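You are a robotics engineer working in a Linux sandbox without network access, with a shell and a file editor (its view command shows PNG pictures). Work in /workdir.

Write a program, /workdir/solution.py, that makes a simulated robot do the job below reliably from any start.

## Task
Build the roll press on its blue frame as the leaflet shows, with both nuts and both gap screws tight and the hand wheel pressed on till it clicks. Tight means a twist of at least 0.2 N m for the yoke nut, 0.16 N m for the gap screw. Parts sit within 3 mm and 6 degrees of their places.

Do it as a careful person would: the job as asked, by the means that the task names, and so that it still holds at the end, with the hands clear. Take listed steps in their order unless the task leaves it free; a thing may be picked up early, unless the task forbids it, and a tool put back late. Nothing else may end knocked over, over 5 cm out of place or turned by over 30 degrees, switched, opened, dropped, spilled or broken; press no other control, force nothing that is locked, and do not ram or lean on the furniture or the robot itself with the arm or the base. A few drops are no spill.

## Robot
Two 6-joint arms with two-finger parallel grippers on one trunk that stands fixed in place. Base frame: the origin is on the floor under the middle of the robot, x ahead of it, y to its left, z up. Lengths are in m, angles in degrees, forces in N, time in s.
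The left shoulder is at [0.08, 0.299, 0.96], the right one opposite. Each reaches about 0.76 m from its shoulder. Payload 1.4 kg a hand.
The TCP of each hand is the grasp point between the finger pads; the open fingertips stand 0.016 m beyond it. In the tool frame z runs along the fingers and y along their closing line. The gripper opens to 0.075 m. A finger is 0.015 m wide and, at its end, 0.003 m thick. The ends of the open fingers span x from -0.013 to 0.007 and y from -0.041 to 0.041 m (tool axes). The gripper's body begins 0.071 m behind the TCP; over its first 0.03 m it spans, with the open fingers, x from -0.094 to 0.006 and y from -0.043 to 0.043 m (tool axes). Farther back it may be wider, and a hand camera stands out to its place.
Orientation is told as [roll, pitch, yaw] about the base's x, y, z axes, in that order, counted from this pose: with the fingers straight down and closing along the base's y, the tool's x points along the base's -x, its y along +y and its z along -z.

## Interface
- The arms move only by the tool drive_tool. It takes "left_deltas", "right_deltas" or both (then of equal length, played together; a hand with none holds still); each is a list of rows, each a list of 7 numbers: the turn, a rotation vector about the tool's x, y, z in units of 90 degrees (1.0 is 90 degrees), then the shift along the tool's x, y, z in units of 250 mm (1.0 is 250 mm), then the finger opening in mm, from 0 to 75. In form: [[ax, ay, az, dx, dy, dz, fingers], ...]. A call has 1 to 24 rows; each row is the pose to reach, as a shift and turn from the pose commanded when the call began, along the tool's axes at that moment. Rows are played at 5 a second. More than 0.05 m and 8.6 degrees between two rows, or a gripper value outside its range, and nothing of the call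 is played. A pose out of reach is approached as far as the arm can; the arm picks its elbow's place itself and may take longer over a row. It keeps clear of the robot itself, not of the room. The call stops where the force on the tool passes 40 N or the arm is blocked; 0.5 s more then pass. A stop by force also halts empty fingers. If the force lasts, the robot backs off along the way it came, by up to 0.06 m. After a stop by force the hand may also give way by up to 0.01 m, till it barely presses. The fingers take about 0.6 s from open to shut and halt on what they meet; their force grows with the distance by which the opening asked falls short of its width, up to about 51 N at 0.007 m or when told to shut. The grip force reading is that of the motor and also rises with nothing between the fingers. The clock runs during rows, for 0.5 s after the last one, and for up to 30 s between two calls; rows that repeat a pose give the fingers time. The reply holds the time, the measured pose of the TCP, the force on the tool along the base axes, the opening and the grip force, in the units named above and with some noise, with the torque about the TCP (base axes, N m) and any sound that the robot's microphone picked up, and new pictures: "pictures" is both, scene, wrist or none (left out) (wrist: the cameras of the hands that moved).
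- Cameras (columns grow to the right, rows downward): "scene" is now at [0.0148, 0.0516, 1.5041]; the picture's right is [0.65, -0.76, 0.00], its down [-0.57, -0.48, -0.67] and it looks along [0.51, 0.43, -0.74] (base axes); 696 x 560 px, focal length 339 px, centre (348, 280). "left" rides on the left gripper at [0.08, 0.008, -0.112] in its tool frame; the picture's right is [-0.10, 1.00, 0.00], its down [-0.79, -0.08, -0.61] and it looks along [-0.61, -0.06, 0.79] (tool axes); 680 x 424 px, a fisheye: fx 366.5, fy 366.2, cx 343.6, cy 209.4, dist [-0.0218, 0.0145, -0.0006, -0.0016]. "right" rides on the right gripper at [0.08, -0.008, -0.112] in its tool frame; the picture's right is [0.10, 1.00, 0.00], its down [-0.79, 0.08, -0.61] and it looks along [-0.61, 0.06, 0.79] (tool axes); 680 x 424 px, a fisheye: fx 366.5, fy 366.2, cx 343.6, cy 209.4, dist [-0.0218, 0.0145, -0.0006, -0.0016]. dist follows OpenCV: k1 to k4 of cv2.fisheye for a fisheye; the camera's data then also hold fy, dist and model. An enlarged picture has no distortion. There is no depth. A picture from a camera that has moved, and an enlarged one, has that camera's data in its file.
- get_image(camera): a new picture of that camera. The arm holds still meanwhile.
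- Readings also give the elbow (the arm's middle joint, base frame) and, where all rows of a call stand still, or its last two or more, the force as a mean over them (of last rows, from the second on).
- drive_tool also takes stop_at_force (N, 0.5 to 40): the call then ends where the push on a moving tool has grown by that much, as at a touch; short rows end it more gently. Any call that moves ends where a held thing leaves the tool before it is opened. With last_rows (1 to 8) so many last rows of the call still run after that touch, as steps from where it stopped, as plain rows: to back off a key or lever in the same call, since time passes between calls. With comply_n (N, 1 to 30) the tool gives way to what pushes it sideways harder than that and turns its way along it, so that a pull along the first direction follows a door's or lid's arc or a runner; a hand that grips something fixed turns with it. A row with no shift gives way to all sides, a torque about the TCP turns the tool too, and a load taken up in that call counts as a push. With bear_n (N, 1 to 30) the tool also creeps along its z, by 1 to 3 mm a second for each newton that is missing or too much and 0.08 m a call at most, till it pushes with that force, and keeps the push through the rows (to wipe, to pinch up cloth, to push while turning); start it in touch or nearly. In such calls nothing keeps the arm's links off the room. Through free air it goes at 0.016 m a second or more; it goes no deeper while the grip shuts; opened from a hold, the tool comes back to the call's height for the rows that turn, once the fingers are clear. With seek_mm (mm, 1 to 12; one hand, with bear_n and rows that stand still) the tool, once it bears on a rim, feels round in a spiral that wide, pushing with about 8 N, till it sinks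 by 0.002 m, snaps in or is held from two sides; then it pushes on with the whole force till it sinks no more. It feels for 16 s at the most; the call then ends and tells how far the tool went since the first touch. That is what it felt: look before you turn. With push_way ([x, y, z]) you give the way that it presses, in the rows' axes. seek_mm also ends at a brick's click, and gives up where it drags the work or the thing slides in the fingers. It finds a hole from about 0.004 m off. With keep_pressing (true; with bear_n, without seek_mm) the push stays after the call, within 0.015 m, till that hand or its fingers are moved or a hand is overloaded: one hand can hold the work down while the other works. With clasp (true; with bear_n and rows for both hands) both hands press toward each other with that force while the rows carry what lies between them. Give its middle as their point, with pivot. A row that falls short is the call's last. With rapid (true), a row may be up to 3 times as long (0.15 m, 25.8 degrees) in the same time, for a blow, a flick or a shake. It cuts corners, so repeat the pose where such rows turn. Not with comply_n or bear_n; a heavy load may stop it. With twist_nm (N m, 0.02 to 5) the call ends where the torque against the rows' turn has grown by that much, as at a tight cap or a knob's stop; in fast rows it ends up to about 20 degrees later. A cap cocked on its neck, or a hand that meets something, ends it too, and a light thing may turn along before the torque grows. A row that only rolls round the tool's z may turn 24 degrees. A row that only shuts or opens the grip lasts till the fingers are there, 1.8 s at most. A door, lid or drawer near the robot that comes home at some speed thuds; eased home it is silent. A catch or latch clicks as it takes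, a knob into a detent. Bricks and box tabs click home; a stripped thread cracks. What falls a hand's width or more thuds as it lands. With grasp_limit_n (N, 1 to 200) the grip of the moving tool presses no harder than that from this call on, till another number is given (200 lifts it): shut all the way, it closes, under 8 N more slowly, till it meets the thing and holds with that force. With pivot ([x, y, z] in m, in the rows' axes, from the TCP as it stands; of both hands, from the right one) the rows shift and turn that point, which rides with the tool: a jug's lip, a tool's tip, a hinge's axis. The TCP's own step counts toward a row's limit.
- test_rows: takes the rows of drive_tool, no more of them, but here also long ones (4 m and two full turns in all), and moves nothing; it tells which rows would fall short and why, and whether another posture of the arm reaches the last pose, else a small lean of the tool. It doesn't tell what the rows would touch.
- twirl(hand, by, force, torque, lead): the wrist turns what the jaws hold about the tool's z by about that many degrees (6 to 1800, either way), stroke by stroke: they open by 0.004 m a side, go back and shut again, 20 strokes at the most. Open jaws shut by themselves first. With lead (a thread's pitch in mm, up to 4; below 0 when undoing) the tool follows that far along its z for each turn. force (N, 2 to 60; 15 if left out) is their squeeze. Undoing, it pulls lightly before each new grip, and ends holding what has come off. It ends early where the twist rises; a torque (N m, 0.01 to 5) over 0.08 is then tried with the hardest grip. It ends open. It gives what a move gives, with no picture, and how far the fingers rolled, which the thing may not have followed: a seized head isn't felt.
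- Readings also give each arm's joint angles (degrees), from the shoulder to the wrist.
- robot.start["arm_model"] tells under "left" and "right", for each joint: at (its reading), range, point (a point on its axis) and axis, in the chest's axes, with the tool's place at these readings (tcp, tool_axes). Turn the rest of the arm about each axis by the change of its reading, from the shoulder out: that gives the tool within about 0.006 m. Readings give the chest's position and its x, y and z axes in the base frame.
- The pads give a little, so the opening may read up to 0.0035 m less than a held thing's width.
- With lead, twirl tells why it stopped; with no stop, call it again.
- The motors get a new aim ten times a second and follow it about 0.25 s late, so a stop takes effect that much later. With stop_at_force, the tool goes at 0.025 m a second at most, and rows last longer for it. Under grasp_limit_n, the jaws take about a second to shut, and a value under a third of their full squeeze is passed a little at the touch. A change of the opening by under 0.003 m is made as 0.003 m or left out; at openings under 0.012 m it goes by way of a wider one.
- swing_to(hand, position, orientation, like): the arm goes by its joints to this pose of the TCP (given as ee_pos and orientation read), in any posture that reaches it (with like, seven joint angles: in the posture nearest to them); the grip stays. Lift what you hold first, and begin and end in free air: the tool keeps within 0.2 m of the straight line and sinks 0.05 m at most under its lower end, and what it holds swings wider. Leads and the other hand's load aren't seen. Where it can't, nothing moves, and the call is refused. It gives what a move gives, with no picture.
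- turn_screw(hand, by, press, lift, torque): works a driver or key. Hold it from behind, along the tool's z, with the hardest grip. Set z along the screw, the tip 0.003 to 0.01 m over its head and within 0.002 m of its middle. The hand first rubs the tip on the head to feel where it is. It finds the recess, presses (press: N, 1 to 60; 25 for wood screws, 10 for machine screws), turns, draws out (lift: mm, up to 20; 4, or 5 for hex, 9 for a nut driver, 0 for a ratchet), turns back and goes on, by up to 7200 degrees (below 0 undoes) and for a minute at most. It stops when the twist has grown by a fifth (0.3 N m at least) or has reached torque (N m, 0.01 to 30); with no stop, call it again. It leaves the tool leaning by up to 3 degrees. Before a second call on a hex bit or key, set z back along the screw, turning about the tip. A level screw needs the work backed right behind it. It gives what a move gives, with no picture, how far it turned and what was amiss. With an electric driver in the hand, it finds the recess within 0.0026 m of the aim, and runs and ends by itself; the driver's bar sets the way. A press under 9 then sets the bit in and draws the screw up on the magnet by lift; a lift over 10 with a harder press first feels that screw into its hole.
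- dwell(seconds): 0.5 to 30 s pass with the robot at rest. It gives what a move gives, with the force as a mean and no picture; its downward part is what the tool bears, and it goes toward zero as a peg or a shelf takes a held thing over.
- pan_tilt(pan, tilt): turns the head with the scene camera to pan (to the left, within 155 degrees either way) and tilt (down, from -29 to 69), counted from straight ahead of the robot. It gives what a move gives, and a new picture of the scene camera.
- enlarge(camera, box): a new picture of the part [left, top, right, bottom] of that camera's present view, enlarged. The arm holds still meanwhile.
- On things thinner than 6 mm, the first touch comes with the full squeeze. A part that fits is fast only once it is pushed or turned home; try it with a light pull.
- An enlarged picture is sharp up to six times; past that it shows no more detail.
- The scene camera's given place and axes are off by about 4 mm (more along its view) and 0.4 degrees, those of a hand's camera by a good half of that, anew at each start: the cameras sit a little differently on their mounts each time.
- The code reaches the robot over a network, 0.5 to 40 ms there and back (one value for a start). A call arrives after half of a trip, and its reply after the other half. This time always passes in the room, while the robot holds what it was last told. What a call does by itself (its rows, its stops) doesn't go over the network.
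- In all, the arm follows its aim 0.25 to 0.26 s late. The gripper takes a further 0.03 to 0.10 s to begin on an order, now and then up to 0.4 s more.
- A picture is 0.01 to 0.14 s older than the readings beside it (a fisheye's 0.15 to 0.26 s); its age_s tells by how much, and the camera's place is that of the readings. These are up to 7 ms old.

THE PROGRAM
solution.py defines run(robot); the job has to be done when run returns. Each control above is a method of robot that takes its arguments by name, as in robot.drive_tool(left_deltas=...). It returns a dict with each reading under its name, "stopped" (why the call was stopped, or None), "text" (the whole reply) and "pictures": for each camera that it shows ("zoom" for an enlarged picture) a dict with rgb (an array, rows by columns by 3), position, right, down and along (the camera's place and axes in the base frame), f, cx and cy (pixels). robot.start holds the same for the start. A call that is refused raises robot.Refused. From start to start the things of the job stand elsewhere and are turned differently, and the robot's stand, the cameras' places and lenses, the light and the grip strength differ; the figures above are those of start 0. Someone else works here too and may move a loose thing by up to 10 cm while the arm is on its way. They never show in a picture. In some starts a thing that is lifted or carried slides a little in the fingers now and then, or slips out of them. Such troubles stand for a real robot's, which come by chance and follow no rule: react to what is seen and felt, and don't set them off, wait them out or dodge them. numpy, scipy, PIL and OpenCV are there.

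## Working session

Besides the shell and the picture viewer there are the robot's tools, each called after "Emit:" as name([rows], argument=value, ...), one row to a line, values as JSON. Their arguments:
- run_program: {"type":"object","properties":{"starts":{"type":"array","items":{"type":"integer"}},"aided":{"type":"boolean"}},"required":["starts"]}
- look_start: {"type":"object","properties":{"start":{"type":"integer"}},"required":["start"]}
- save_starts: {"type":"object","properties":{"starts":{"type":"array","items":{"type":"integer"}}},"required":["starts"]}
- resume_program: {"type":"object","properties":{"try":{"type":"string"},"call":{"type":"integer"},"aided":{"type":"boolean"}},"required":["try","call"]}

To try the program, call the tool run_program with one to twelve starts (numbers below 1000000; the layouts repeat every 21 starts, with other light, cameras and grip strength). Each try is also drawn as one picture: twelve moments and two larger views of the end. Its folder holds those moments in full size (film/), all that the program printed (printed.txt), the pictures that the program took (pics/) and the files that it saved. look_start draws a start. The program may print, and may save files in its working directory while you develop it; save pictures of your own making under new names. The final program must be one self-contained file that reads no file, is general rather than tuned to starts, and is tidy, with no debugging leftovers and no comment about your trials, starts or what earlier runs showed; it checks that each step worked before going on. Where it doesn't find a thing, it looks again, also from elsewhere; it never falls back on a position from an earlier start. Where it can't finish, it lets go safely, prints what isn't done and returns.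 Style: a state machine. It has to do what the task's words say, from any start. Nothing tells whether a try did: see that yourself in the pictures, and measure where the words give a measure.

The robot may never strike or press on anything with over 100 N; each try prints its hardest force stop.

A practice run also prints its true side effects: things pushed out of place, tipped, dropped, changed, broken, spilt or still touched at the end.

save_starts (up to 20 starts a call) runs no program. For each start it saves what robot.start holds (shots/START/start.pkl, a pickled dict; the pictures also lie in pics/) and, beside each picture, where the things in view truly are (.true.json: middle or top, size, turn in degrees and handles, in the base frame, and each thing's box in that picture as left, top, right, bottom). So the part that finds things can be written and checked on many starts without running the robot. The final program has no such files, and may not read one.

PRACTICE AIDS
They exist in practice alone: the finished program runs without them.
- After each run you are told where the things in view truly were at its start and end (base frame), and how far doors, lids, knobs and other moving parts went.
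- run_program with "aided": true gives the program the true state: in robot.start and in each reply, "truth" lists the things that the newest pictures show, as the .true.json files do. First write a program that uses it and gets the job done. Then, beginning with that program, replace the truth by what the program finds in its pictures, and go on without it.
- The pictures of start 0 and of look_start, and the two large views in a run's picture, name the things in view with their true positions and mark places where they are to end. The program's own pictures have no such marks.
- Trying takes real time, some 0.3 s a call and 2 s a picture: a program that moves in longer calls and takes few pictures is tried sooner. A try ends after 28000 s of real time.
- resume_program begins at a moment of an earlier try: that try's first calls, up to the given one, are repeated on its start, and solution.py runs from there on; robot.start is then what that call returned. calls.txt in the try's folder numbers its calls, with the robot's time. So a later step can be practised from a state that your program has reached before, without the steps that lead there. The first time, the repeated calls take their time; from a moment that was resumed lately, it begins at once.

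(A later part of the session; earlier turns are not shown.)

```bash
cd /workdir; cat src/d_vision.py src/e_arm.py
```

```text
# ---------------------------------------------------------------- pictures

class View:
    """A picture with its camera; `T` is the camera's pose in whatever frame the caller works in."""

    def __init__(self, picture, T=None):
        self.rgb = np.ascontiguousarray(picture["rgb"])
        axes = np.array([picture[k] for k in ("right", "down", "along")], float).T
        self.told = pose(picture["position"], Rotation.from_matrix(axes).as_matrix())
        self.T = self.told if T is None else T
        self.f = np.array([picture["f"], picture.get("fy", picture["f"])], float)
        self.centre = np.array([picture["cx"], picture["cy"]], float) - 0.5
        self.dist = picture.get("dist")
        self.extent = np.array(self.rgb.shape[1::-1])
        self.cache = {}

    def at(self, T):
        other = View.__new__(View)
        other.__dict__.update(self.__dict__, T=T)
        return other

    def project(self, P):
        C = apply(inv(self.T), P)
        if self.dist is None:
            return C[..., :2] / np.maximum(C[..., 2:], 1e-3) * self.f + self.centre
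        r = np.maximum(np.linalg.norm(C[..., :2], axis=-1, keepdims=True), 1e-9)
        a = np.arctan2(r, C[..., 2:])
        bent = a * np.polyval(np.r_[np.asarray(self.dist)[::-1], 1], np.minimum(a, 1.4) ** 2)
        return C[..., :2] / r * bent * self.f + self.centre

    def rays(self, uv):
        xy = (np.asarray(uv, float) - self.centre) / self.f
        if self.dist is None:
            return unit(np.concatenate([xy, np.ones_like(xy[..., :1])], -1)) @ self.T[:3, :3].T
        bent = np.maximum(np.linalg.norm(xy, axis=-1, keepdims=True), 1e-9)
        a = bent
        for _ in range(5):
            a = bent / np.polyval(np.r_[np.asarray(self.dist)[::-1], 1], a ** 2)
        return np.concatenate([xy / bent * np.sin(a), np.cos(a)], -1) @ self.T[:3, :3].T

    def on_level(self, uv, z):
        d = self.rays(uv)
        return self.T[:3, 3] + d * (z - self.T[2, 3]) / np.minimum(d[..., 2:], -1e-3)

    def inside(self, uv, margin=0):
        return ((uv >= margin) & (uv <= self.extent - 1 - margin)).all(-1)

    def smooth(self, blur):
        if blur not in self.cache:
            self.cache[blur] = cv2.GaussianBlur(self.rgb.astype(np.float32), (0, 0), blur)
        return self.cache[blur]


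def sample(image, uv):
    flat = uv.reshape(len(uv), -1, 2).astype(np.float32)
    values = cv2.remap(image, flat, None, cv2.INTER_LINEAR, borderMode=cv2.BORDER_REPLICATE)
    return values.reshape(uv.shape[:-1] + image.shape[2:])


def ramp(x, low, high):
    return np.clip((x - low) / (high - low), 0, 1)


def likeness(rgb, colour):
    """How much each pixel looks like the named material, from 0 to 1."""
    r, g, b = np.moveaxis(rgb, -1, 0)
    total = r + g + b + 20
    if colour == "blue":
        return ramp((b - 0.65 * r - 0.35 * g) / total, 0.09, 0.17)
    if colour == "bronze":
        return ramp((r - b) / total, 0.09, 0.17) * ramp(g / (r + 5), 0.33, 0.43)
    if colour == "yellow":
        return ramp((g - b) / total, 0.13, 0.23) * ramp((r - g) / total, -0.04, 0.0)
    if colour == "red":
        return ramp((r - 1.7 * g) / total, 0.03, 0.13) * ramp((g - b) / total, 0.14, 0.09)
    if colour == "green":
        return ramp((g - 0.75 * r - 0.25 * b) / total, 0.05, 0.1) * ramp((g - b) / total, -0.01, 0.02)
    grey = ramp((np.maximum(np.maximum(r, g), b) - np.minimum(np.minimum(r, g), b)) / total, 0.16, 0.1)
    if colour == "grey":
        return grey
    if colour == "white":
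        return grey * ramp(total, 200, 300)
    if colour == "black":
        return grey * ramp(total, 300, 200)
    return np.ones_like(total)


class Fit:
    """A fitted pose with its information matrix and the share of the outline that the pictures confirm."""

    def __init__(self, T, info, share=0.0, merit=0.0, count=0):
        self.T, self.info, self.share, self.merit, self.count = T, info, share, merit, count


def seen_edges(shape, T, view, blockers):
    """The shape's outline in a picture: points, pixels, outward normals, colours, contour flags."""
    eye = view.T[:3, 3]
    P, along, side, colour, contour, index = shape.outline(apply(inv(T), eye))
    world = apply(T, P)
    uv = view.project(world)
    tangent = view.project(apply(T, P + 1e-4 * along)) - uv
    across = view.project(apply(T, P + 1e-4 * side)) - uv
    keep = view.inside(uv, 4) & (np.linalg.norm(tangent, axis=1) > 0.25 * np.linalg.norm(across, axis=1))
    for other, place, grow in blockers:
        if keep.any():
            back = inv(place)
            keep[keep] = ~other.hides(apply(back, eye), apply(back, world[keep]), grow)
    normal = unit(tangent[:, ::-1] * [1, -1])
    normal *= np.sign((normal * across).sum(1))[:, None]
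    return P[keep], uv[keep], normal[keep], colour[keep], contour[keep], index[keep]


def edge_strength(view, uv, normal, colour, contour, reach):
    """The strength of a fitting edge at steps along each normal, and those steps in pixels."""
    pitch = max(0.5, reach / 12)
    steps = np.arange(-np.ceil(reach / pitch) - 4, np.ceil(reach / pitch) + 5) * pitch
    lanes = np.array([-1.5, 0, 1.5])[:, None, None] * max(1, pitch) * (normal[:, ::-1] * [1, -1])[:, None, None, :]
    where = uv[:, None, None, :] + lanes + steps[:, None] * normal[:, None, None, :]
    profile = sample(view.smooth(0.7 if pitch < 1 else 1.5), where).mean(1)
    change = profile[:, 2:] - profile[:, :-2]
    grey = change.mean(-1, keepdims=True)
    level = profile[:, 1:-1].mean(-1) + 40
    strength = np.sqrt(3 * grey[..., 0] ** 2 + 4 * ((change - grey) ** 2).sum(-1)) / level / min(2 * pitch, 2.0)
    for c in np.unique(colour):
        rows = colour == c
        like = likeness(profile[rows], COLOURS[c])
        strength[rows, 3:-3] *= 0.1 + 0.9 * cv2.blur(like, (3, 1))[:, :-8]
    return strength[:, 3:-3], steps[4:-4]


def nearest_edges(view, uv, normal, colour, contour, reach):
    """For each point the offset of the likeliest edge along its normal, and a weight for it."""
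    strength, steps = edge_strength(view, uv, normal, colour, contour, reach)
    mid = strength[:, 1:-1]
    peak = (mid >= strength[:, :-2]) & (mid > strength[:, 2:])
    merit = np.sqrt(mid) * peak * np.exp(-0.5 * (steps[1:-1] / (0.6 * reach)) ** 2)
    k = merit.argmax(1)
    rows = np.arange(len(k))
    a, b, c = (strength[rows, k + i] for i in range(3))
    offset = steps[k + 1] + (steps[1] - steps[0]) * np.clip(0.5 * (a - c) / np.minimum(a - 2 * b + c, -1e-9), -0.5, 0.5)
    weight = ramp(b, 0.03, 0.16) * peak[rows, k] * np.where(contour, 1.0, 0.25)
    return offset, weight


def pixel_slopes(view, T, P, normal):
    """How the points move along their normals with a step of the pose."""
    uv = view.project(apply(T, P))
    J = np.stack([((view.project(apply(T, P + 1e-5 * e)) - uv) * normal).sum(1) * 1e5 for e in np.eye(3)], 1)
    return np.hstack([J, np.cross(P, J)])


def spread(shift_mm, turn_deg):
    """An information matrix from standard deviations."""
    return np.diag(np.r_[np.broadcast_to(shift_mm, 3) * MM, np.broadcast_to(turn_deg, 3) * DEG] ** -2.0)


def fit_pose(shape, T0, info0, views, blockers=(), reach=8.0, start=None):
    """Lay the shape's outline on the edges in the views, with the prior pose T0; reach is in pixels."""
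    T = T0 if start is None else start
    reaches = [r for r in (32, 20, 13, 8, 5) if r < 0.8 * reach]
    for r in [reach] + reaches + [3.0, 2.5]:
        found = []
        for view in views:
            P, uv, normal, colour, contour, _ = seen_edges(shape, T, view, blockers)
            if len(P):
                offset, weight = nearest_edges(view, uv, normal, colour, contour, r)
                found.append((pixel_slopes(view, T, P, normal), offset, weight, contour))
        if not found:
            return Fit(T0, info0)
        J, offset, weight, contour = (np.concatenate(x) for x in zip(*found))
        scale = max(0.6, r / 5)
        prior = pose_step(T0, T)
        d = np.zeros(6)
        for k in (2.5, 1.8, 1.3, 1.0, 1.0):
            w = weight / (1 + ((offset - J @ d) / (k * scale)) ** 2) ** 2 / (3 * scale) ** 2
            info = info0 + J.T @ (J * w[:, None])
            d = np.linalg.solve(info, J.T @ (w * offset) - info0 @ prior)
        T = step_pose(T, d)
    agree = np.minimum(weight * np.where(contour, 1, 4) * 1.5, 1) / (1 + ((offset - J @ d) / 1.0) ** 4)
    share = agree[contour].sum() / (contour.sum() + 5)
    return Fit(T, info, share, agree.sum() / (len(agree) + 10), int(agree[contour].sum()))


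def coarse_maps(view, pitch):
    """The picture shrunk by `pitch`: its colours, and the direction and strength of its edges."""
    if ("coarse", pitch) not in view.cache:
        small = cv2.resize(view.smooth(0.7), None, fx=1 / pitch, fy=1 / pitch, interpolation=cv2.INTER_AREA)
        level = cv2.blur(small.mean(-1), (3, 3))[..., None] + 40
        gx, gy = (cv2.Sobel(small, cv2.CV_32F, i, 1 - i) / level for i in (1, 0))
        doubled = cv2.GaussianBlur(np.dstack([(gx * gx - gy * gy).sum(-1), 2 * (gx * gy).sum(-1)]), (0, 0), 0.7)
        doubled /= np.linalg.norm(doubled, axis=-1, keepdims=True) + 0.15
        colours = np.dstack([likeness(small, colour) for colour in COLOURS])
        view.cache["coarse", pitch] = colours, doubled
    return view.cache["coarse", pitch]


def best_slide(view, things, blockers, reach, pitch, points=90):
    """The shift of the picture, in pixels, that lays the outlines of (shape, pose) best on its edges."""
    found = [seen_edges(shape, T, view, blockers) for shape, T in things]
    uv, normal, colour, contour = (np.concatenate([f[i] for f in found]) for i in (1, 2, 3, 4))
    if contour.sum() < 12:
        return np.zeros(2), 0.0
    pick = np.flatnonzero(contour)
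    pick = pick[np.linspace(0, len(pick) - 1, min(points, len(pick))).astype(int)]
    pitch = max(1.0, round(2 * pitch) / 2)
    uv, normal, colour = (uv[pick] + 0.5) / pitch - 0.5, normal[pick], colour[pick, None]
    colours, doubled = coarse_maps(view, pitch)
    steps = np.arange(-int(reach / pitch), int(reach / pitch) + 1)
    grid = np.stack(np.meshgrid(steps, steps), -1).reshape(-1, 2)

    def cells(offset):
        at = np.rint(uv + offset * normal).astype(int)[:, None] + grid
        return np.clip(at[..., 1], 0, len(colours) - 1), np.clip(at[..., 0], 0, colours.shape[1] - 1)

    wanted = np.c_[normal[:, 0] ** 2 - normal[:, 1] ** 2, 2 * normal[:, 0] * normal[:, 1]]
    edge = np.maximum((doubled[cells(0)] * wanted[:, None]).sum(-1), 0)
    inner, outer = (colours[cells(offset) + (colour,)] for offset in (-1.5, 2))
    merit = ((0.25 + 0.75 * inner) * edge * 0.7 + 0.3 * inner * (1 - outer)).mean(0)
    merit *= 1 - 0.05 * (grid ** 2).sum(1) / max(1, steps[-1] ** 2)
    return grid[merit.argmax()] * pitch, float(merit.max())


def slid(view, T, shift):
    """The pose T swung about the camera so that it appears shifted by so many pixels."""
    at = np.clip(view.project(T[:3, 3]), 0, view.extent)
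    return turned(T, view.T[:3, 3], np.cross(view.rays(at), view.rays(at + shift)))


def search_pose(shape, T, info, view, blockers, search=0.0):
    """Fit a shape that may lie up to `search` metres beside the pose T, and nearer or farther as the prior allows."""
    ray = apply(T, shape.middle) - view.T[:3, 3]
    scale = view.f[0] / norm(ray)
    fits = [fit_pose(shape, T, info, [view], blockers, 2 * MM * scale)]
    if search > 0:
        along = T[:3, :3].T @ unit(ray)
        step = 1.2 * MM * norm(ray) / shape.size
        count = int(np.clip(2.5 * np.sqrt(along @ np.linalg.inv(info)[:3, :3] @ along) / step, 0, 2) + 0.5)
        pitch = max(search / 16, 0.5 * MM) * scale
        for depth in np.arange(-count, count + 1) * step:
            start = shifted(T, depth * unit(ray))
            start = slid(view, start, best_slide(view, [(shape, start)], blockers, search * scale, pitch)[0])
            fits.append(fit_pose(shape, T, info, [view], blockers, max(3 * pitch, 0.05 * shape.size * scale), start))
    fit = max(fits, key=lambda f: f.merit - 0.004 * pose_step(T, f.T) @ info @ pose_step(T, f.T))
    replay(shape, T, info, view, blockers, search, fit)  # DEV
    return fit
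# ---------------------------------------------------------------- arm geometry

SIDE = {"left": 1, "right": -1}
JOINT_RANGE = np.array([[-148, 173], [-88, 118], [2, 175], [-88, 88], [2, 178], [-118, 118]]) * DEG
UPPER_ARM, FOREARM, FOREARM_BEND = 0.264, float(np.hypot(0.245, 0.06)), float(np.arctan2(0.06, 0.245))
TOOL_LEVEL = np.array([[0, 0, 1.0], [0, 1, 0], [-1, 0, 0]])
TOOL_DOWN = np.diag([-1.0, 1, -1])


def shoulder(hand):
    return np.array([0.06, 0.3 * SIDE[hand], 0.96])


def links(hand, q):
    """The frames of the six joints and of the tool, and the joints' axes."""
    s = SIDE[hand]
    chain = [(shoulder(hand), -s * EZ, q[0]), ((0.02, 0, 0), EY, q[1]), ((0, 0, 0.264), EY, q[2] - np.pi / 2),
             ((0.245, 0, 0.06), EY, q[3]), ((0.074, 0, 0), s * EZ, q[4] - np.pi / 2), ((0, 0, 0), -s * EX, q[5])]
    T, frames, axes = np.eye(4), [], []
    for p, axis, angle in chain:
        T = T @ pose(p, rot(axis * angle))
        frames.append(T)
        axes.append(T[:3, :3] @ axis)
    return frames + [T @ pose((0.1663, 0, -0.044), TOOL_LEVEL)], np.array(axes)


def forward(hand, q):
    return links(hand, q)[0][-1]


def jacobian(hand, q):
    frames, axes = links(hand, q)
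    arms = frames[-1][:3, 3] - np.array([f[:3, 3] for f in frames[:-1]])
    return np.hstack([np.cross(axes, arms), axes]).T


def inverse(hand, T):
    """The joint angles for a tool pose, and the distance from shoulder to wrist that it takes."""
    s = SIDE[hand]
    wrist = apply(T, (-0.044, 0, -0.1663)) - shoulder(hand)
    swing = np.arctan2(wrist[1], wrist[0])
    M = rot(-swing * EZ) @ T[:3, :3] @ TOOL_LEVEL.T
    pitch = np.arctan2(-M[2, 0], M[0, 0])
    u, v = np.hypot(*wrist[:2]) - 0.02 - 0.074 * np.cos(pitch), wrist[2] + 0.074 * np.sin(pitch)
    span = float(np.hypot(u, v))
    inner = np.arccos(np.clip((UPPER_ARM ** 2 + FOREARM ** 2 - span ** 2) / (2 * UPPER_ARM * FOREARM), -1, 1))
    lift = np.arctan2(u, v) - np.arccos(np.clip((UPPER_ARM ** 2 + span ** 2 - FOREARM ** 2) / (2 * UPPER_ARM * span), -1, 1))
    elbow = np.pi - inner + FOREARM_BEND
    q = [-s * swing, lift, elbow, pitch - lift - elbow + np.pi / 2,
         np.pi / 2 + s * np.arcsin(np.clip(M[1, 0], -1, 1)), -s * np.arctan2(-M[1, 2], M[1, 1])]
    return np.array(q), span


def tool_axes(tilt, bearing):
    """Fingers leaning by `tilt` from straight down toward the direction `bearing`, closing level."""
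    return rot(bearing * EZ) @ rot(-tilt * EY) @ TOOL_DOWN


def read_pose(reply, hand):
    R = Rotation.from_euler("xyz", reply[hand + "_orientation"], degrees=True).as_matrix()
    return pose(reply[hand + "_ee_pos"], R @ TOOL_DOWN)


def told_orientation(T):
    return Rotation.from_matrix(T[:3, :3] @ TOOL_DOWN).as_euler("xyz", degrees=True).tolist()


def read_joints(reply, hand):
    """The motor angles, sharpened by the finer readings of the tool's and the elbow's place."""
    told = np.delete(reply[hand + "_joint angles"], 2) * DEG
    T, q = read_pose(reply, hand), told.copy()
    for _ in range(2):
        frames, axes = links(hand, q)
        elbow = np.zeros((3, 6))
        for j in range(2):
            elbow[:, j] = np.cross(axes[j], frames[2][:3, 3] - frames[j][:3, 3])
        J = jacobian(hand, q)
        A = np.vstack([J[:3] / (0.07 * MM), J[3:] / (0.04 * DEG), elbow / (0.4 * MM), np.eye(6) / (0.04 * DEG)])
        b = np.r_[(T[:3, 3] - frames[-1][:3, 3]) / (0.07 * MM), rotvec(T[:3, :3] @ frames[-1][:3, :3].T) / (0.04 * DEG),
                  (reply[hand + "_elbow"] - frames[2][:3, 3]) / (0.4 * MM), (told - q) / (0.04 * DEG)]
        q = q + np.linalg.lstsq(A, b, rcond=None)[0]
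    return q
```

```bash
cd /workdir; cat src/f_arm.py src/g_find.py
```

```text
# ---------------------------------------------------------------- moving an arm

class Trouble(Exception):
    """A step did not work."""


class Slipped(Trouble):
    """The held part has left the fingers."""


FRICTION = np.array([0.42, 1.7, 0.65, 1.1, 0.95, 0.85]) * DEG  # how far each joint trails its aim
STIFFNESS = np.array([80.0, 80, 80, 20, 10, 10])  # N m per radian
FLEX = 0.11  # a link bends by this share of what its joint gives way, which no reading shows
PLAY = 0.21 * DEG  # half of the first joint's backlash, which no reading shows either
SCATTER = np.array([0.2, 0.25, 0.2, 0.2, 0.15, 0.15]) * DEG  # of a joint's smallest moves
STRAIGHTEST = FOREARM_BEND + 15 * DEG
JOINT = np.eye(6)

# What the pictures teach about an arm: where its base stands, the errors of its joint readings, the error
# of its camera's mount, a rest that changes with the posture, and where the first joint lies in its backlash.
BASE, OFFSETS, LENS, LOCAL, SLACK = slice(0, 3), slice(3, 9), slice(9, 15), slice(15, 21), 21
DOUBTS = np.r_[[10 * MM] * 3, np.array([2, 2.5, 2.5, 4, 3, 3]) * DEG, [2.5 * MM] * 3, [0.3 * DEG] * 3,
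               [1.2 * MM] * 3, [0.2 * DEG] * 3, 0.15 * DEG]


class Arm:
    """One arm in the press frame's coordinates. It aims past each joint's friction, and learns its own errors."""

    def __init__(self, robot, hand):
        self.robot, self.hand, self.base = robot, hand, np.eye(4)
        self.lens = View(robot.start["pictures"][hand])
        self.mount = inv(read_pose(robot.start, hand)) @ self.lens.told
        self.state, self.doubt = np.zeros(len(DOUBTS)), np.diag(DOUBTS ** 2)
        self.q, self.sag = read_joints(robot.start, hand), np.zeros(6)
        self.aim, self.aim_known = forward(hand, self.q), False
        self.opening, self.weight = 75 * MM, 0.0
        self.leads = np.array([FRICTION, -FRICTION])  # for rising and for falling angles
        self.note(robot.start)

    # ---- where it is

    def angles(self, state=None):
        return self.q + self.sag + (self.state if state is None else state)[SLACK] * JOINT[0]

    def tool(self, q=None, state=None):
        q, x = self.angles(state) if q is None else q, self.state if state is None else state
        return shifted(step_pose(self.base @ forward(self.hand, q + x[OFFSETS]), x[LOCAL]), x[BASE])

    def eye(self, state=None):
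        """The camera's pose in tool axes."""
        return step_pose(self.mount, (self.state if state is None else state)[LENS])

    def camera(self, state=None):
        return self.tool(state=state) @ self.eye(state)

    def solve(self, T):
        """The joint angles for a tool pose, and how far they keep from their limits (below 0: out of reach)."""
        x = self.state
        q, span = inverse(self.hand, inv(self.base) @ step_pose(shifted(T, -x[BASE]), -x[LOCAL]))
        q = q - x[OFFSETS]
        room = min((q - JOINT_RANGE[:, 0]).min(), (JOINT_RANGE[:, 1] - q).min(), q[2] - STRAIGHTEST)
        return q, min(room, 100 * (UPPER_ARM + FOREARM - 1 * MM - span))

    def slopes(self, q, point=None):
        """How a point of the tool and the tool's axes move with the joints, in the frame's axes."""
        J = np.kron(np.eye(2), self.base[:3, :3]) @ jacobian(self.hand, q + self.state[OFFSETS])
        if point is not None:
            J[:3] -= skew(point - self.tool(q)[:3, 3]) @ J[3:]
        return J

    def yielding(self, q, push=0.0):
        """How far the joints give way to the load in the hand and to a push (force and torque) of the tool."""
        return self.slopes(q).T @ (np.r_[0, 0, self.weight, 0, 0, 0] + push) / STIFFNESS

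    def note(self, reply, way=()):
        """Take in a reply; `way` lists the first joint's angles on the way there."""
        q = read_joints(reply, self.hand)
        turns = np.diff([self.q[0], *way, q[0]])
        keep = np.ones(len(DOUBTS))
        keep[LOCAL] = np.exp(-norm(q - self.q))
        self.state = self.state * keep
        for turn in turns:
            slack = self.state[SLACK]
            self.state[SLACK] = np.clip(slack - turn, min(slack, -PLAY), max(slack, PLAY))
        if np.abs(turns[-3:]).max() > 1.5 * DEG:
            self.state[SLACK] *= 0.3
        keep[SLACK] = np.exp(-(np.abs(turns).sum() / (0.8 * DEG)) ** 2)
        self.doubt = self.doubt * np.outer(keep, keep) + np.diag((1 - keep ** 2) * DOUBTS ** 2)
        self.q, self.sag, self.width = q, -FLEX * self.yielding(q), reply[self.hand + "_grip_width"]
        self.force = self.base[:3, :3] @ reply.get(self.hand + "_mean force", reply[self.hand + "_ft_force"])
        self.torque = self.base[:3, :3] @ reply[self.hand + "_ft_torque"]
        self.stopped = reply.get("stopped")
        if self.stopped:
            self.aim, self.aim_known = forward(self.hand, q), False
            if "left the tool" in self.stopped:
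                raise Slipped

    # ---- moving

    def swing(self, q):
        """Go by the robot's own path; afterwards its aim is known again."""
        T = forward(self.hand, q)
        reply = self.robot.swing_to(hand=self.hand, position=T[:3, 3].tolist(), orientation=told_orientation(T))
        self.aim, self.aim_known = T, True
        self.note(reply)

    def send(self, aims, way=(), **options):
        """Play aims for the motors, one a row; rows are added where they lie too far apart."""
        last, poses = self.aim, []
        for T in [forward(self.hand, q) for q in aims]:
            step = pose_step(last, T)
            n = int(max(norm(step[:3]) / (48 * MM), norm(step[3:]) / (8.3 * DEG))) + 1
            poses += [step_pose(last, step * (i + 1) / n) for i in range(n)]
            last = T
        for chunk in np.array_split(poses, (len(poses) + 23) // 24):
            steps = [pose_step(self.aim, T) for T in chunk]
            rows = [[*map(float, s[3:] / (90 * DEG)), *map(float, s[:3] / 0.25), self.opening / MM] for s in steps]
            self.aim = chunk[-1]
            self.note(self.robot.drive_tool(**{self.hand + "_deltas": rows}, **options), way)
            way = ()
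            if self.stopped:
                break

    def resting(self, q):
        """The aim under which the joints stay at these angles, free of strain."""
        return q + (1 + FLEX) * self.yielding(q) + self.leads.mean(0)

    def follow(self, route, push=0.0, free=True, **options):
        """Lead the joints through these angles and leave them free of strain. A free move refines the leads."""
        route = np.vstack([self.angles(), route])
        steps = np.diff(route, axis=0)
        ways = np.sign(steps) * (np.abs(steps) > 0.01 * DEG) * (np.ptp(route, axis=0) > 0.04 * DEG)
        for before, way in zip(ways, ways[1:]):
            way[way == 0] = before[way == 0]
        motors = route[1:] + np.where(ways[:, :1] == 0, -self.state[SLACK], ways[:, :1] * PLAY) * JOINT[0]
        band = (self.leads[0] - self.leads[1]) / 2
        aims = [self.resting(q) + way * band + self.yielding(q, push) - self.yielding(q) for q, way in zip(motors, ways)]
        if len(aims) > 1:
            aims = [aims[0] - steps[0], *aims, aims[-1]]
        self.send([*aims, aims[-1], self.resting(motors[-1])], motors[:-1, 0], **options)
        trace("follow", self, route=route, ways=ways, push=push, leads=self.leads.copy())  # DEV
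        if free and not self.stopped:
            stuck = np.abs(self.angles() - route[0]) < 0.04 * DEG
            short = np.clip(motors[-1] - self.q - self.sag, -0.5 * DEG, 0.5 * DEG)
            change = (0.5 * short + 0.05 * DEG * stuck * ways[-1]) * (1 if len(steps) == 1 else 0.5)
            self.leads += change * np.array([ways[-1] > 0, ways[-1] < 0])
            usual = np.array([FRICTION, -FRICTION])
            self.leads = np.clip(self.leads, usual - 0.35 * FRICTION - 0.5 * DEG, usual + 0.35 * FRICTION + 0.5 * DEG)

    def line(self, T, stride=12 * MM):
        """The joint angles along the straight way to a pose."""
        start = self.tool()
        step = pose_step(start, T)
        n = int(max(norm(step[:3]) / stride, norm(step[3:]) / (4 * DEG))) + 1
        return [self.solve(step_pose(start, step * (i + 1) / n))[0] for i in range(n)]

    def go(self, T, stride=12 * MM, **options):
        self.follow(self.line(T, stride), **options)

    def miss(self, T, point):
        """The shift of a point that rides with the tool (given at the goal), and the turn, that are left to do."""
        D = T @ inv(self.tool())
        return np.r_[point - apply(inv(D), point), rotvec(D[:3, :3])]

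    def settle(self, T, point, weights, tries=8):
        """Creep up on a pose until the weighted miss is under 1; tells the number of moves that it made.
        Each move scatters, so few joints take part."""
        for moves in range(tries + 1):
            error = weights @ self.miss(T, point)
            if norm(error) < 1 or moves == tries:
                trace("settled", self, miss=self.miss(T, point), size=norm(error), tries=moves)  # DEV
                return moves
            q = self.angles()
            J = weights @ self.slopes(q, point)
            choices = []
            for code in range(1, 64):
                part = (code >> np.arange(6)) % 2 > 0
                step = np.zeros(6)
                step[part] = np.linalg.lstsq(J[:, part], error, rcond=None)[0]
                scatter = (J[:, part] * (SCATTER + 0.1 * np.abs(step))[part]) ** 2
                choices.append((norm(error - J @ step) ** 2 + 0.15 * scatter.sum(), code, step))
            self.follow([q + min(choices)[2]])

    def grip(self, opening, **options):
        self.opening = float(np.clip(opening, 0, 75 * MM))
        row = [0.0] * 6 + [self.opening / MM]
        self.note(self.robot.drive_tool(**{self.hand + "_deltas": [row] * 2}, **options))
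        trace("grip", self)  # DEV

    # ---- looking

    def look(self, points=None, least=110):
        """A picture of the hand camera: all of it, or enlarged to the part that holds the points."""
        if points is None:
            picture = self.robot.get_image(camera=self.hand)["pictures"][self.hand]
        else:
            extent = self.lens.extent
            uv = np.clip(self.lens.at(self.camera()).project(points), 0, extent)
            half = np.clip(np.ptp(uv, axis=0).max(), least, extent[1] - 4) / 2
            middle = np.clip((uv.min(0) + uv.max(0)) / 2, half, extent - half)
            box = np.r_[middle - half, middle + half].astype(int).tolist()
            picture = self.robot.enlarge(camera=self.hand, box=box)["pictures"]["zoom"]
        return View(picture, self.camera())

    def locate(self, view, shape, T, doubt, blockers, search=0.0, least=0.3):
        """Fit a thing that stands near the pose T; a good fit also improves the arm's calibration."""
        def apparent(state):
            return view.T @ inv(self.camera(state)) @ T

        def slopes(state):
            at = apparent(state)
            return np.array([pose_step(at, apparent(state + 1e-6 * e)) for e in np.eye(len(state))]).T * 1e6

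        H = slopes(self.state)
        prior = np.linalg.inv(H @ self.doubt @ H.T + doubt)
        fit = search_pose(shape, T, prior, view, blockers, search)
        if fit.share < least:
            return fit
        noise = doubt + np.linalg.inv(fit.info - prior + spread(100, 100)) + np.linalg.inv(spread(0.15, 0.03))
        state = self.state
        for _ in range(3):
            H = slopes(state)
            surprise = np.linalg.solve(H @ self.doubt @ H.T + noise, pose_step(apparent(state), fit.T) + H @ (state - self.state))
            state = self.state + self.doubt @ H.T @ surprise
        trace("locate", self, share=fit.share, step=pose_step(T, fit.T), chi=surprise @ (H @ self.doubt @ H.T + noise) @ surprise)  # DEV
        self.doubt = self.doubt - self.doubt @ H.T @ np.linalg.solve(H @ self.doubt @ H.T + noise, H @ self.doubt)
        self.state = state
        fit.T = self.camera() @ inv(view.T) @ fit.T
        view.T = self.camera()
        return fit
# ---------------------------------------------------------------- finding things on the bench

class Look:
    """How a part is recognised: the colour, place and size of its most striking patch, and how it lies."""

    def __init__(self, colour, patch, size, height, yaws, spins=(0,), sure=0.5):
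        self.colour, self.patch, self.size, self.height = colour, np.array(patch) * MM, size * MM, height * MM
        self.yaws, self.spins, self.sure = np.array(yaws) * DEG, np.array(spins) * DEG, sure


HALF_TURN = range(-90, 90, 15)
LOOKS = {"lower half": Look("bronze", (0, 0, 9), 30, 0, HALF_TURN),
         "upper half": Look("bronze", (0, 0, 9), 30, 0, HALF_TURN),
         "double": Look("bronze", (0, 0, 17), 30, 0, HALF_TURN),
         "nut": Look("bronze", (0, 0, 11), 30, 0, [0]),
         "yoke": Look("yellow", (0, 62, 6), 44, 0, range(0, 360, 5)),
         "screw": Look("red", (0, 0, 46), 28, 4, range(0, 30, 6)),
         "table": Look("white", (0, 0, 30), 44, 0, range(-90, 90, 10)),
         "wheel": Look("black", (0, 10, 0), 40, 36, range(0, 360, 10), (0, 6.4, 12.9, 19.3), 0.45),
         "lower roll": Look("black", (0, 85, 0), 22, 31, range(0, 360, 3), sure=0.35),
         "upper roll": Look("black", (0, 85, 0), 22, 31, range(0, 360, 3), sure=0.35)}
BENCH_AREA = np.array([[-0.27, -0.55], [0.28, 0.48]])  # where parts are sought, in the frame's axes
BENCH_HEIGHT = 0.74  # of a usual workbench; the fit of the frame tells the true one


def scale_at(view, point):
    """Pixels per metre at a point."""
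    return view.f[0] / norm(point - view.T[:3, 3])


def hidden(view, point, blockers):
    return any(shape.hides(apply(inv(T), view.T[:3, 3]), apply(inv(T), [point]), grow)[0] for shape, T, grow in blockers)


def footing(T):
    """The level pose on the bench under T, turned as its y axis is."""
    return pose((T[0, 3], T[1, 3], 0), rot(np.arctan2(-T[0, 1], T[1, 1]) * EZ))


def patches(view, colour, size, height):
    """The places on the bench where a patch of this colour and size stands out in the picture."""
    cell = 2 * MM
    axes = [np.arange(BENCH_AREA[0, i], BENCH_AREA[1, i], cell) for i in range(2)]
    ground = np.stack(np.broadcast_arrays(axes[0][:, None], axes[1], height), -1)
    uv = view.project(ground)
    seen = view.inside(uv, 5)
    image = sample(view.smooth(1.5), uv)
    plain = likeness(image, "grey")
    if (seen & (plain > 0.5)).sum() < 200:
        return []
    light = np.log(image.mean(-1) + 15)
    light -= np.median(light[seen & (plain > 0.5)])
    mask = {"white": plain * ramp(light, 0.12, 0.3), "black": plain * ramp(light, -0.45, -0.85)}.get(colour, likeness(image, colour))

    def blurred(values, width):
        return cv2.GaussianBlur(values.astype(np.float32), (0, 0), width / cell)

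    inner = blurred(mask, 0.3 * size)
    around = [np.roll(inner, np.rint(0.8 * size / cell * p).astype(int), (0, 1)) for p in polygon(12, 1)]
    merit = inner - np.max([np.minimum(a, b) for a, b in zip(around[:6], around[6:])], 0)
    bench = blurred(plain * (np.abs(light + 0.08) < 0.28), 0.03)
    peaks = (inner == cv2.dilate(inner, np.ones((7, 7)))) & (merit > 0.2) & (bench > 0.22) & seen
    return ground[peaks]


def spill(view, shape, T, colour):
    """How much of the shape's colour lies right beside its silhouette."""
    outlines = [cv2.convexHull(view.project(apply(T, c)).astype(np.float32))[:, 0] for c in shape.corners]
    width = max(2, int(1.5 * MM * scale_at(view, T[:3, 3])))
    low = np.clip(np.vstack(outlines).min(0).astype(int) - 4 * width, 0, view.extent - 2)
    high = np.clip(np.vstack(outlines).max(0).astype(int) + 4 * width, low + 1, view.extent)
    mask = np.zeros((high - low)[::-1], np.uint8)
    for outline in outlines:
        cv2.fillConvexPoly(mask, np.rint(outline - low).astype(np.int32), 1)
    away = cv2.distanceTransform(1 - mask, cv2.DIST_L2, 3)
    beside = view.smooth(0.7)[low[1]:high[1], low[0]:high[0]][(away > width) & (away <= 3 * width)]
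    return float(likeness(beside, colour).mean()) if len(beside) else 0.0


def grooved(view, T, height):
    """Whether the top of a bearing shows the lights and shades of a groove."""
    top = np.stack(np.broadcast_arrays(np.linspace(-11, 11, 23), np.array([[-6], [0], [6]]), height), -1) * MM
    light = sample(view.smooth(0.7), view.project(apply(T, top))).mean((0, 2)) + 15
    return light.max() > 1.3 * light.min()


def match(view, kind, patch, blockers):
    """The best fit of one kind of part at a patch, or None."""
    shape, look = SHAPES[kind], LOOKS[kind]
    scale = scale_at(view, patch)
    centre = view.on_level(view.project(patch), look.height + look.patch[2])
    blockers = [b for b in blockers if norm((b[1][:3, 3] - centre)[:2]) < b[0].size + shape.size + 0.1]
    tries = []
    for yaw in look.yaws:
        T = pose(centre, rot(yaw * EZ)) @ pose(-look.patch)
        shift, merit = best_slide(view, [(shape, T)], blockers, 0.4 * look.size * scale, 1.3 * MM * scale)
        tries.append((merit, shifted(T, view.on_level(view.project(centre) + shift, centre[2]) - centre)))
    tries.sort(key=lambda t: -t[0])
    fits = []
    for merit, T in tries[:2]:
        stand = [(STANDS[kind], footing(T), 0)] if kind in STANDS else []
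        for spin in look.spins if merit > 0.25 else []:
            prior = spread((5, 5, 1), (0.5, 10 if len(look.spins) > 1 else 0.5, 10))
            fit = fit_pose(shape, T @ pose(R=rot(spin * EY)), prior, [view], blockers + stand, max(5, 3 * MM * scale))
            if look.colour == "bronze":
                fit.merit -= 1.5 * spill(view, shape, fit.T, look.colour)
            fits.append(fit)
    return max(fits, key=lambda fit: fit.merit, default=None)


def identify(view, kinds, patch, blockers):
    """Which of the kinds lies at a patch, with its fit; None if the picture shows none of them surely."""
    fits = [(kind, match(view, kind, patch, blockers)) for kind in kinds if kind != "upper roll"]
    kind, fit = max(fits, key=lambda f: f[1].merit if f[1] else 0)
    if fit is None or fit.merit < LOOKS[kind].sure:
        return None
    if kind in ("lower half", "upper half"):
        kind = "lower half" if grooved(view, fit.T, HALF_HIGH) else "upper half"
    return kind, fit


def roll_kind(view, T, blockers):
    """Which of the two rolls lies at T: the upper one has the long end. None if that end is not in view."""
    tip = apply(T, (0, -SHAFT_END * MM, 0))
    if hidden(view, tip, blockers) or not view.inside(view.project(tip), 8):
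        return None
    share = fit_pose(SHAFT, T, spread(1, 0.3), [view], blockers, 2 * MM * scale_at(view, tip)).share
    note("shaft", round(share, 2))  # DEV
    return "upper roll" if share > 0.3 else "lower roll"


def detect(views, kinds, blockers, near=None):
    """The parts of these kinds that the pictures show on the bench, as (kind, fit), the surest first."""
    found = []
    for colour, size in sorted({(LOOKS[k].colour, LOOKS[k].size) for k in kinds}, key=lambda g: -g[1]):
        rivals = [k for k in LOOKS if (LOOKS[k].colour, LOOKS[k].size) == (colour, size)]
        height = LOOKS[rivals[0]].height + LOOKS[rivals[0]].patch[2]
        seeds = [(view, p) for view in views for p in patches(view, colour, size, height)]
        seeds.sort(key=lambda s: np.abs(s[0].project(s[1]) / s[0].extent - 0.5).max())
        tried = []
        for view, patch in seeds:
            known = blockers + [(SHAPES[k], fit.T, 2 * MM) for k, fit in found]
            if sum(norm(patch - p) < 0.3 * size for p in tried) > 1 or hidden(view, patch, known):
                continue
            if near is None or norm((patch - near[0])[:2]) < near[1]:
                tried.append(patch)
                found += filter(None, [identify(view, rivals, patch, blockers)])
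    return sorted(found, key=lambda f: -f[1].merit)


def enlarged(robot, wide, points):
    """The part of the scene camera's picture that holds the points, posed as `wide` is; None if they are outside."""
    uv = wide.project(points)
    low, high = np.maximum(uv.min(0), 0), np.minimum(uv.max(0), wide.extent)
    if (high - low).min() < 30:
        return None
    view = View(robot.enlarge(camera="scene", box=np.r_[low, high].astype(int).tolist())["pictures"]["zoom"])
    return view.at(wide.T @ inv(wide.told) @ view.told)


def around(point, radius, heights=(0, 0.06)):
    """The corners of a box about a point."""
    radius = np.broadcast_to(radius, 2)
    return np.array([point + (i * radius[0], j * radius[1], z) for i in (-1, 1) for j in (-1, 1) for z in heights])


def find_frame(robot, wide):
    """The blue frame's pose in the robot's base frame, with its front toward the robot; None if it is not in view."""
    mask = cv2.morphologyEx((likeness(wide.smooth(0.7), "blue") > 0.5).astype(np.uint8), cv2.MORPH_CLOSE, np.ones((3, 3)))
    _, _, stats, centres = cv2.connectedComponentsWithStats(mask)
    for blob in 1 + np.argsort(-stats[1:, cv2.CC_STAT_AREA]):
        spot = wide.on_level(centres[blob], BENCH_HEIGHT + 0.025) - 0.025 * EZ
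        if norm(spot[:2]) > 1.1 or stats[blob, cv2.CC_STAT_AREA] / scale_at(wide, spot) ** 2 < 0.008:
            continue
        view = enlarged(robot, wide, around(spot, 0.14, (0, 0.1)))
        if view is None:
            continue
        scale, tries = scale_at(view, spot), []
        for yaw in np.arctan2(spot[1], spot[0]) + np.arange(-88, 90, 4) * DEG:
            T = pose(spot, rot(yaw * EZ))
            shift, merit = best_slide(view, [(FRAME, T)], [], 0.04 * scale, 2.5 * MM * scale)
            tries.append((merit, shifted(T, view.on_level(view.project(spot) + shift, spot[2]) - spot)))
        T = max(tries, key=lambda t: t[0])[1]
        fit = fit_pose(FRAME, T, spread(25, (0.4, 0.4, 4)), [view], [], 8 * MM * scale)
        if fit.share > 0.5:
            return fit.T
    return None
```

```bash
cd /workdir; cat src/h_plan.py
```

```text
# ---------------------------------------------------------------- planning

class Seat:
    """A place in the press. Counted back along `way`: where the part meets its guides, and how high it may be let go."""

    def __init__(self, kind, name, at, entry, drop, way=-EZ):
        self.kind, self.name, self.T = kind, name, pose(np.array(at) * MM)
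        self.entry, self.drop, self.way = entry * MM, drop * MM, way

    def at(self, rise):
        return shifted(self.T, -rise * self.way)


def press_seats():
    lower, upper = SILL_TOP + HALF_HIGH, SILL_TOP + HALF_HIGH + DOUBLE_HIGH
    yoke_top, screw_tip = POST_TOP + YOKE_HIGH, upper + HALF_HIGH

    def pair(kind, z, entry, drop, x=0.0):
        return [Seat(kind, f"{name} {kind}", (-side * x, side * STAND_Y, z), entry, drop) for name, side in SIDE.items()]

    return [*pair("lower half", SILL_TOP, POST_TOP - SILL_TOP, 45),
            Seat("lower roll", "lower roll", (0, 0, lower), 7, 0),
            *pair("double", lower, POST_TOP - lower, 28),
            Seat("upper roll", "upper roll", (0, 0, upper), 7, 0),
            *pair("upper half", upper, POST_TOP - upper, 13),
            Seat("yoke", "yoke", (0, 0, POST_TOP), STUD_TOP - POST_TOP, 5),
            *pair("nut", yoke_top, STUD_TOP - yoke_top, 0, STUD_X),
            *pair("screw", screw_tip, yoke_top - screw_tip, 0),
            Seat("table", "rear table", (BLOCK_X, 0, BLOCK_TOP), PEG_TOP - BLOCK_TOP, 5),
            Seat("table", "front table", (-BLOCK_X, 0, BLOCK_TOP), PEG_TOP - BLOCK_TOP, 5),
            Seat("wheel", "hand wheel", (0, -81.5 - HUB_END, upper), SHAFT_END - 81.5, 0, EY)]


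def resting_pose(kind, T):
    """The pose T, set level on the bench or on the part's stand."""
    level = shifted(footing(T), LOOKS[kind].height * EZ)
    return level @ pose(R=rot(pose_step(level, T)[4] * EY)) if kind == "wheel" else level


class Part:
    """A loose part on the bench."""

    def __init__(self, kind, T):
        self.kind, self.shape = kind, SHAPES[kind]
        self.T = resting_pose(kind, T @ pose(R=rot(np.pi * EZ)) if kind == "yoke" and T[0, 0] < 0 else T)


class Grip:
    """The tool's pose in a part's axes, with a spot of the finger pads (x, z) on a point of the part."""

    def __init__(self, point, bearing, tilt, width, cost=0.0, pad=(0, 8)):
        self.T = pose(np.array(point) * MM, tool_axes(tilt * DEG, bearing * DEG)) @ pose((-pad[0] * MM, 0, -pad[1] * MM))
        self.width, self.cost = width * MM, cost + 3 * (max(0, tilt - 20) / 35) ** 2 + max(0, 10 - tilt) / 30
        self.wide = min(self.width + 14 * MM, 75 * MM)
        self.loose = self.width + 6 * MM


def grips(kind):
    tilts = range(-20, 71, 5)
    if kind in ("lower half", "upper half", "double"):
        top = DOUBLE_HIGH if kind == "double" else HALF_HIGH
        spots = [(0, -5, 0), (-6, -4.5, 0.2), (-11, -3.5, 0.6), (-9, 0, 1.0)]
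        return [Grip((x, 0, top + z), 0, tilt, 25, cost) for x, z, cost in spots for tilt in tilts]
    if kind in ("lower roll", "upper roll"):
        return [Grip((0, 8, 0), b, tilt, 32.8, abs(tilt) / 60, (-3, 4)) for b in (-90, 90) for tilt in range(-10, 41, 10)]
    if kind == "yoke":
        arms = [Grip((x, y, 12), b, tilt, 24, 1.5) for x in (-27, 27) for y in (-66, 66) for b in (0, 180) for tilt in tilts]
        return arms + [Grip((0, 0, 12), b, tilt, 24.2) for b in (-90, 90) for tilt in tilts]
    if kind == "nut":
        return [Grip((0, 0, 13.5), 0, tilt, 23.2, pad=(1, 10)) for tilt in tilts]
    if kind == "screw":
        return [Grip((0, 0, 46), 0, tilt, 30.2) for tilt in tilts]
    if kind == "table":
        spots = [(0, 32, 0), (-9, 33, 0.3), (9, 33, 0.3), (-16, 35, 1), (15, 37, 1)]
        across = [Grip((0, y, 32), 90, tilt, 41.8, 1.5) for y in (0, -18) for tilt in tilts]
        return [Grip((x, 0, z), 0, tilt, 54, cost) for x, z, cost in spots for tilt in tilts] + across
    return [Grip((0, 7, 0), b, tilt, 60.8, 1.5 - b * tilt / 3600, (-3, 4)) for b in (-90, 90) for tilt in range(0, 51, 10)]


def likenesses(kind):
    """The turns that leave a part as it is."""
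    if kind in ("nut", "screw"):
        return [pose(R=rot(a * DEG * EZ)) for a in range(0, 360, 10)]
    if kind in ("lower roll", "upper roll", "wheel"):
        return [pose(R=rot(a * DEG * EY)) for a in range(-90, 91, 5)]
    return [pose(R=rot(a * DEG * EZ)) for a in ([0] if kind == "yoke" else [0, 180])]


def gap(shape, T, solids, cap=6 * MM):
    """The least distance between a shape and the solids, up to `cap`."""
    least = cap
    for other, place in solids:
        D = inv(place) @ T
        if norm(apply(D, shape.middle) - other.middle) < shape.size + other.size + cap:
            least = min(least, other.distance(apply(D, shape.skin), cap), shape.distance(apply(inv(D), other.cloud), cap))
    return least


def lowest(shape, T):
    return apply(T, shape.cloud)[:, 2].min()


def strain(arm, poses):
    """The cost of standing in these poses; inf if one is out of reach."""
    room = min(arm.solve(T)[1] for T in poses)
    return np.inf if room < 0 else 2 * max(0, 1 - room / (15 * DEG)) ** 2


def crowding(least):
    return np.inf if least < 1.5 * MM else 3 * max(0, 1 - least / (6 * MM)) ** 2


def hover_over(kind):
    """How far the hand rises from a grip until the part, or the fingers, are clear."""
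    return {"screw": 40, "wheel": 55, "table": 35, "yoke": 30}.get(kind, 38) * MM


def bench_cost(arm, grip, T, kind, solids, bound):
    """The cost of coming down on a part on the bench with the tool at T."""
    hand = hand_shape(arm.hand, grip.wide)
    cost = strain(arm, [T, shifted(T, hover_over(kind) * EZ)]) + 2 * abs(T[2, 1]) ** 2
    least = lowest(hand, T) + 2 * MM
    for rise in (0, 12, 25, 40):
        if cost + crowding(least) < bound:
            least = min(least, gap(hand, shifted(T, rise * MM * EZ), solids))
    return cost + crowding(least)


def seat_cost(arm, grip, seat, held, solids, bound):
    """The cost of bringing a part to its seat with the tool at `held` in its axes, and the rise at which to let go."""
    hand = hand_shape(arm.hand, grip.loose)
    cost = strain(arm, [seat.at(rise) @ held for rise in (seat.drop, approach_rise(seat))]) + 2 * abs(held[2, 1]) ** 2
    least, best = 6 * MM, (np.inf, 0.0)
    rises = np.r_[np.arange(approach_rise(seat), seat.drop, -15 * MM), np.linspace(seat.drop, 0, 1 + int(seat.drop / (2.4 * MM)))]
    for rise in rises:
        if cost + crowding(least) >= min(bound, best[0]):
            break
        least = min(least, gap(hand, seat.at(rise) @ held, solids))
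        if rise <= seat.drop:
            best = min(best, (cost + crowding(least) + 2 * rise / max(seat.drop, MM), rise))
    return best


def approach_rise(seat):
    """The rise from which a part comes straight to its seat."""
    top = {"lower roll": STUD_TOP + 16, "upper roll": STUD_TOP + 16, "table": 55}.get(seat.kind, STUD_TOP + 8) * MM
    return seat.entry + 10 * MM if seat.kind == "wheel" else top - seat.T[2, 3]


class Plan:
    """Which arm takes which part with which grip; `take` and `give` are the tool's poses in part and seat axes."""

    def __init__(self, cost, arm, part, grip, take, seat, give, release):
        self.cost, self.arm, self.part, self.grip, self.take = cost, arm, part, grip, take
        self.seat, self.give, self.release = seat, give, release


def best_plan(arms, parts, seat, solids_without):
    """The cheapest way to bring one of the parts to the seat, or None. `solids_without(part)` lists the obstacles."""
    best, bound = None, 14.0
    turns = likenesses(seat.kind)
    for arm in arms:
        for grip in sorted(grips(seat.kind), key=lambda g: g.cost):
            holds = [turn @ grip.T for turn in turns]
            takes = [(strain(arm, [part.T @ h]), i, j) for i, part in enumerate(parts) for j, h in enumerate(holds)]
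            gives = [(strain(arm, [seat.at(seat.entry) @ h]) + 2 * h[2, 1] ** 2, j) for j, h in enumerate(holds)]
            there, give, release = bound - grip.cost - min(takes)[0], None, 0.0
            for least, j in sorted(gives):
                if least < there:
                    cost, rise = seat_cost(arm, grip, seat, holds[j], solids_without(parts[min(takes)[1]]), there)
                    if cost < there:
                        there, give, release = cost, holds[j], rise
            for least, i, j in sorted(takes) if give is not None else []:
                if grip.cost + there + least < bound:
                    solids = solids_without(None)
                    cost = grip.cost + there + bench_cost(arm, grip, parts[i].T @ holds[j], seat.kind, solids, bound - grip.cost - there)
                    if cost < bound:
                        best, bound = Plan(cost, arm, parts[i], grip, holds[j], seat, give, release), cost
    return best


class Bench:
    """What stands where: the press as far as it is built, the loose parts, their stands, the leaflet, the robot's chest."""

    def __init__(self, base):
        self.base = base
        self.press, self.parts, self.stands = [(FRAME, np.eye(4))], [], []

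    def add(self, part):
        self.parts.append(part)
        place = footing(part.T)
        if part.kind in STANDS and all(norm((place - T)[:3, 3]) > 15 * MM for _, T in self.stands):
            self.stands.append((STANDS[part.kind], place))

    def visible(self, without=None):
        return self.press + self.stands + [(p.shape, p.T) for p in self.parts if p is not without]

    def solids(self, without=None):
        return self.visible(without) + [(LEAFLET, np.eye(4)), (CHEST, self.base)]


def ascent(arm, q, bodies, height):
    """The joint angles on the way up from q until everything in the hand is above `height`."""
    route = [q]
    while len(route) < 30 and min(lowest(shape, arm.tool(route[-1]) @ place) for shape, place in bodies) < height:
        q, room = arm.solve(shifted(arm.tool(route[-1]), 10 * MM * EZ))
        route.append(q if room > 8 * DEG else route[-1] - 1 * DEG * np.eye(6)[1])
    return route


def paced(arm, route, stride=32 * MM):
    """The route in even steps, one a row, with a gentle start and end."""
    poses = [arm.tool(q) for q in route]
    steps = [pose_step(a, b) for a, b in zip(poses, poses[1:])]
    along = np.cumsum([0] + [max(norm(s[:3]) / stride, norm(s[3:]) / (6.5 * DEG), 1e-6) for s in steps])
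    pace = np.ones(int(along[-1] + 2.3))
    pace[[0, -1]] = 0.35
    marks = np.cumsum(pace) / pace.sum() * along[-1]
    return np.array([np.interp(marks, along, joint) for joint in np.transpose(route)]).T


def passage(arm, goal, bodies, solids):
    """The lowest route to the joint angles `goal` that keeps the bodies in the hand clear of the solids."""
    def room(q):
        T = arm.tool(q)
        return min(min(gap(shape, T @ place, solids, 20 * MM), lowest(shape, T @ place)) for shape, place in bodies)

    start = arm.angles()
    near = norm((arm.tool(goal) - arm.tool())[:2, 3]) < 50 * MM
    routes = []
    for height in np.array([0] * near + [80, 110, 140, 170, 200, 240]) * MM:
        up, down = ascent(arm, start, bodies, height), ascent(arm, goal, bodies, height)
        across = np.linspace(up[-1], down[-1], 3 + int(np.abs(up[-1] - down[-1]).max() / (2 * DEG)))
        route = up + list(across[1:-1]) + down[::-1]
        least = min(room(q) for q in across)
        routes.append((least, route))
        if least >= (min(room(start), room(goal)) - 1 * MM if height == 0 else 15 * MM):
            return paced(arm, route)
    return paced(arm, max(routes, key=lambda r: r[0])[1])


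def viewpoint(arm, target, tilt, bearing, distance):
    """The tool's pose from which the hand camera looks straight at the target."""
    R = tool_axes(tilt, bearing)
    return pose(target - R @ (arm.mount[:3, 3] + distance * arm.mount[:3, 2]), R)
```

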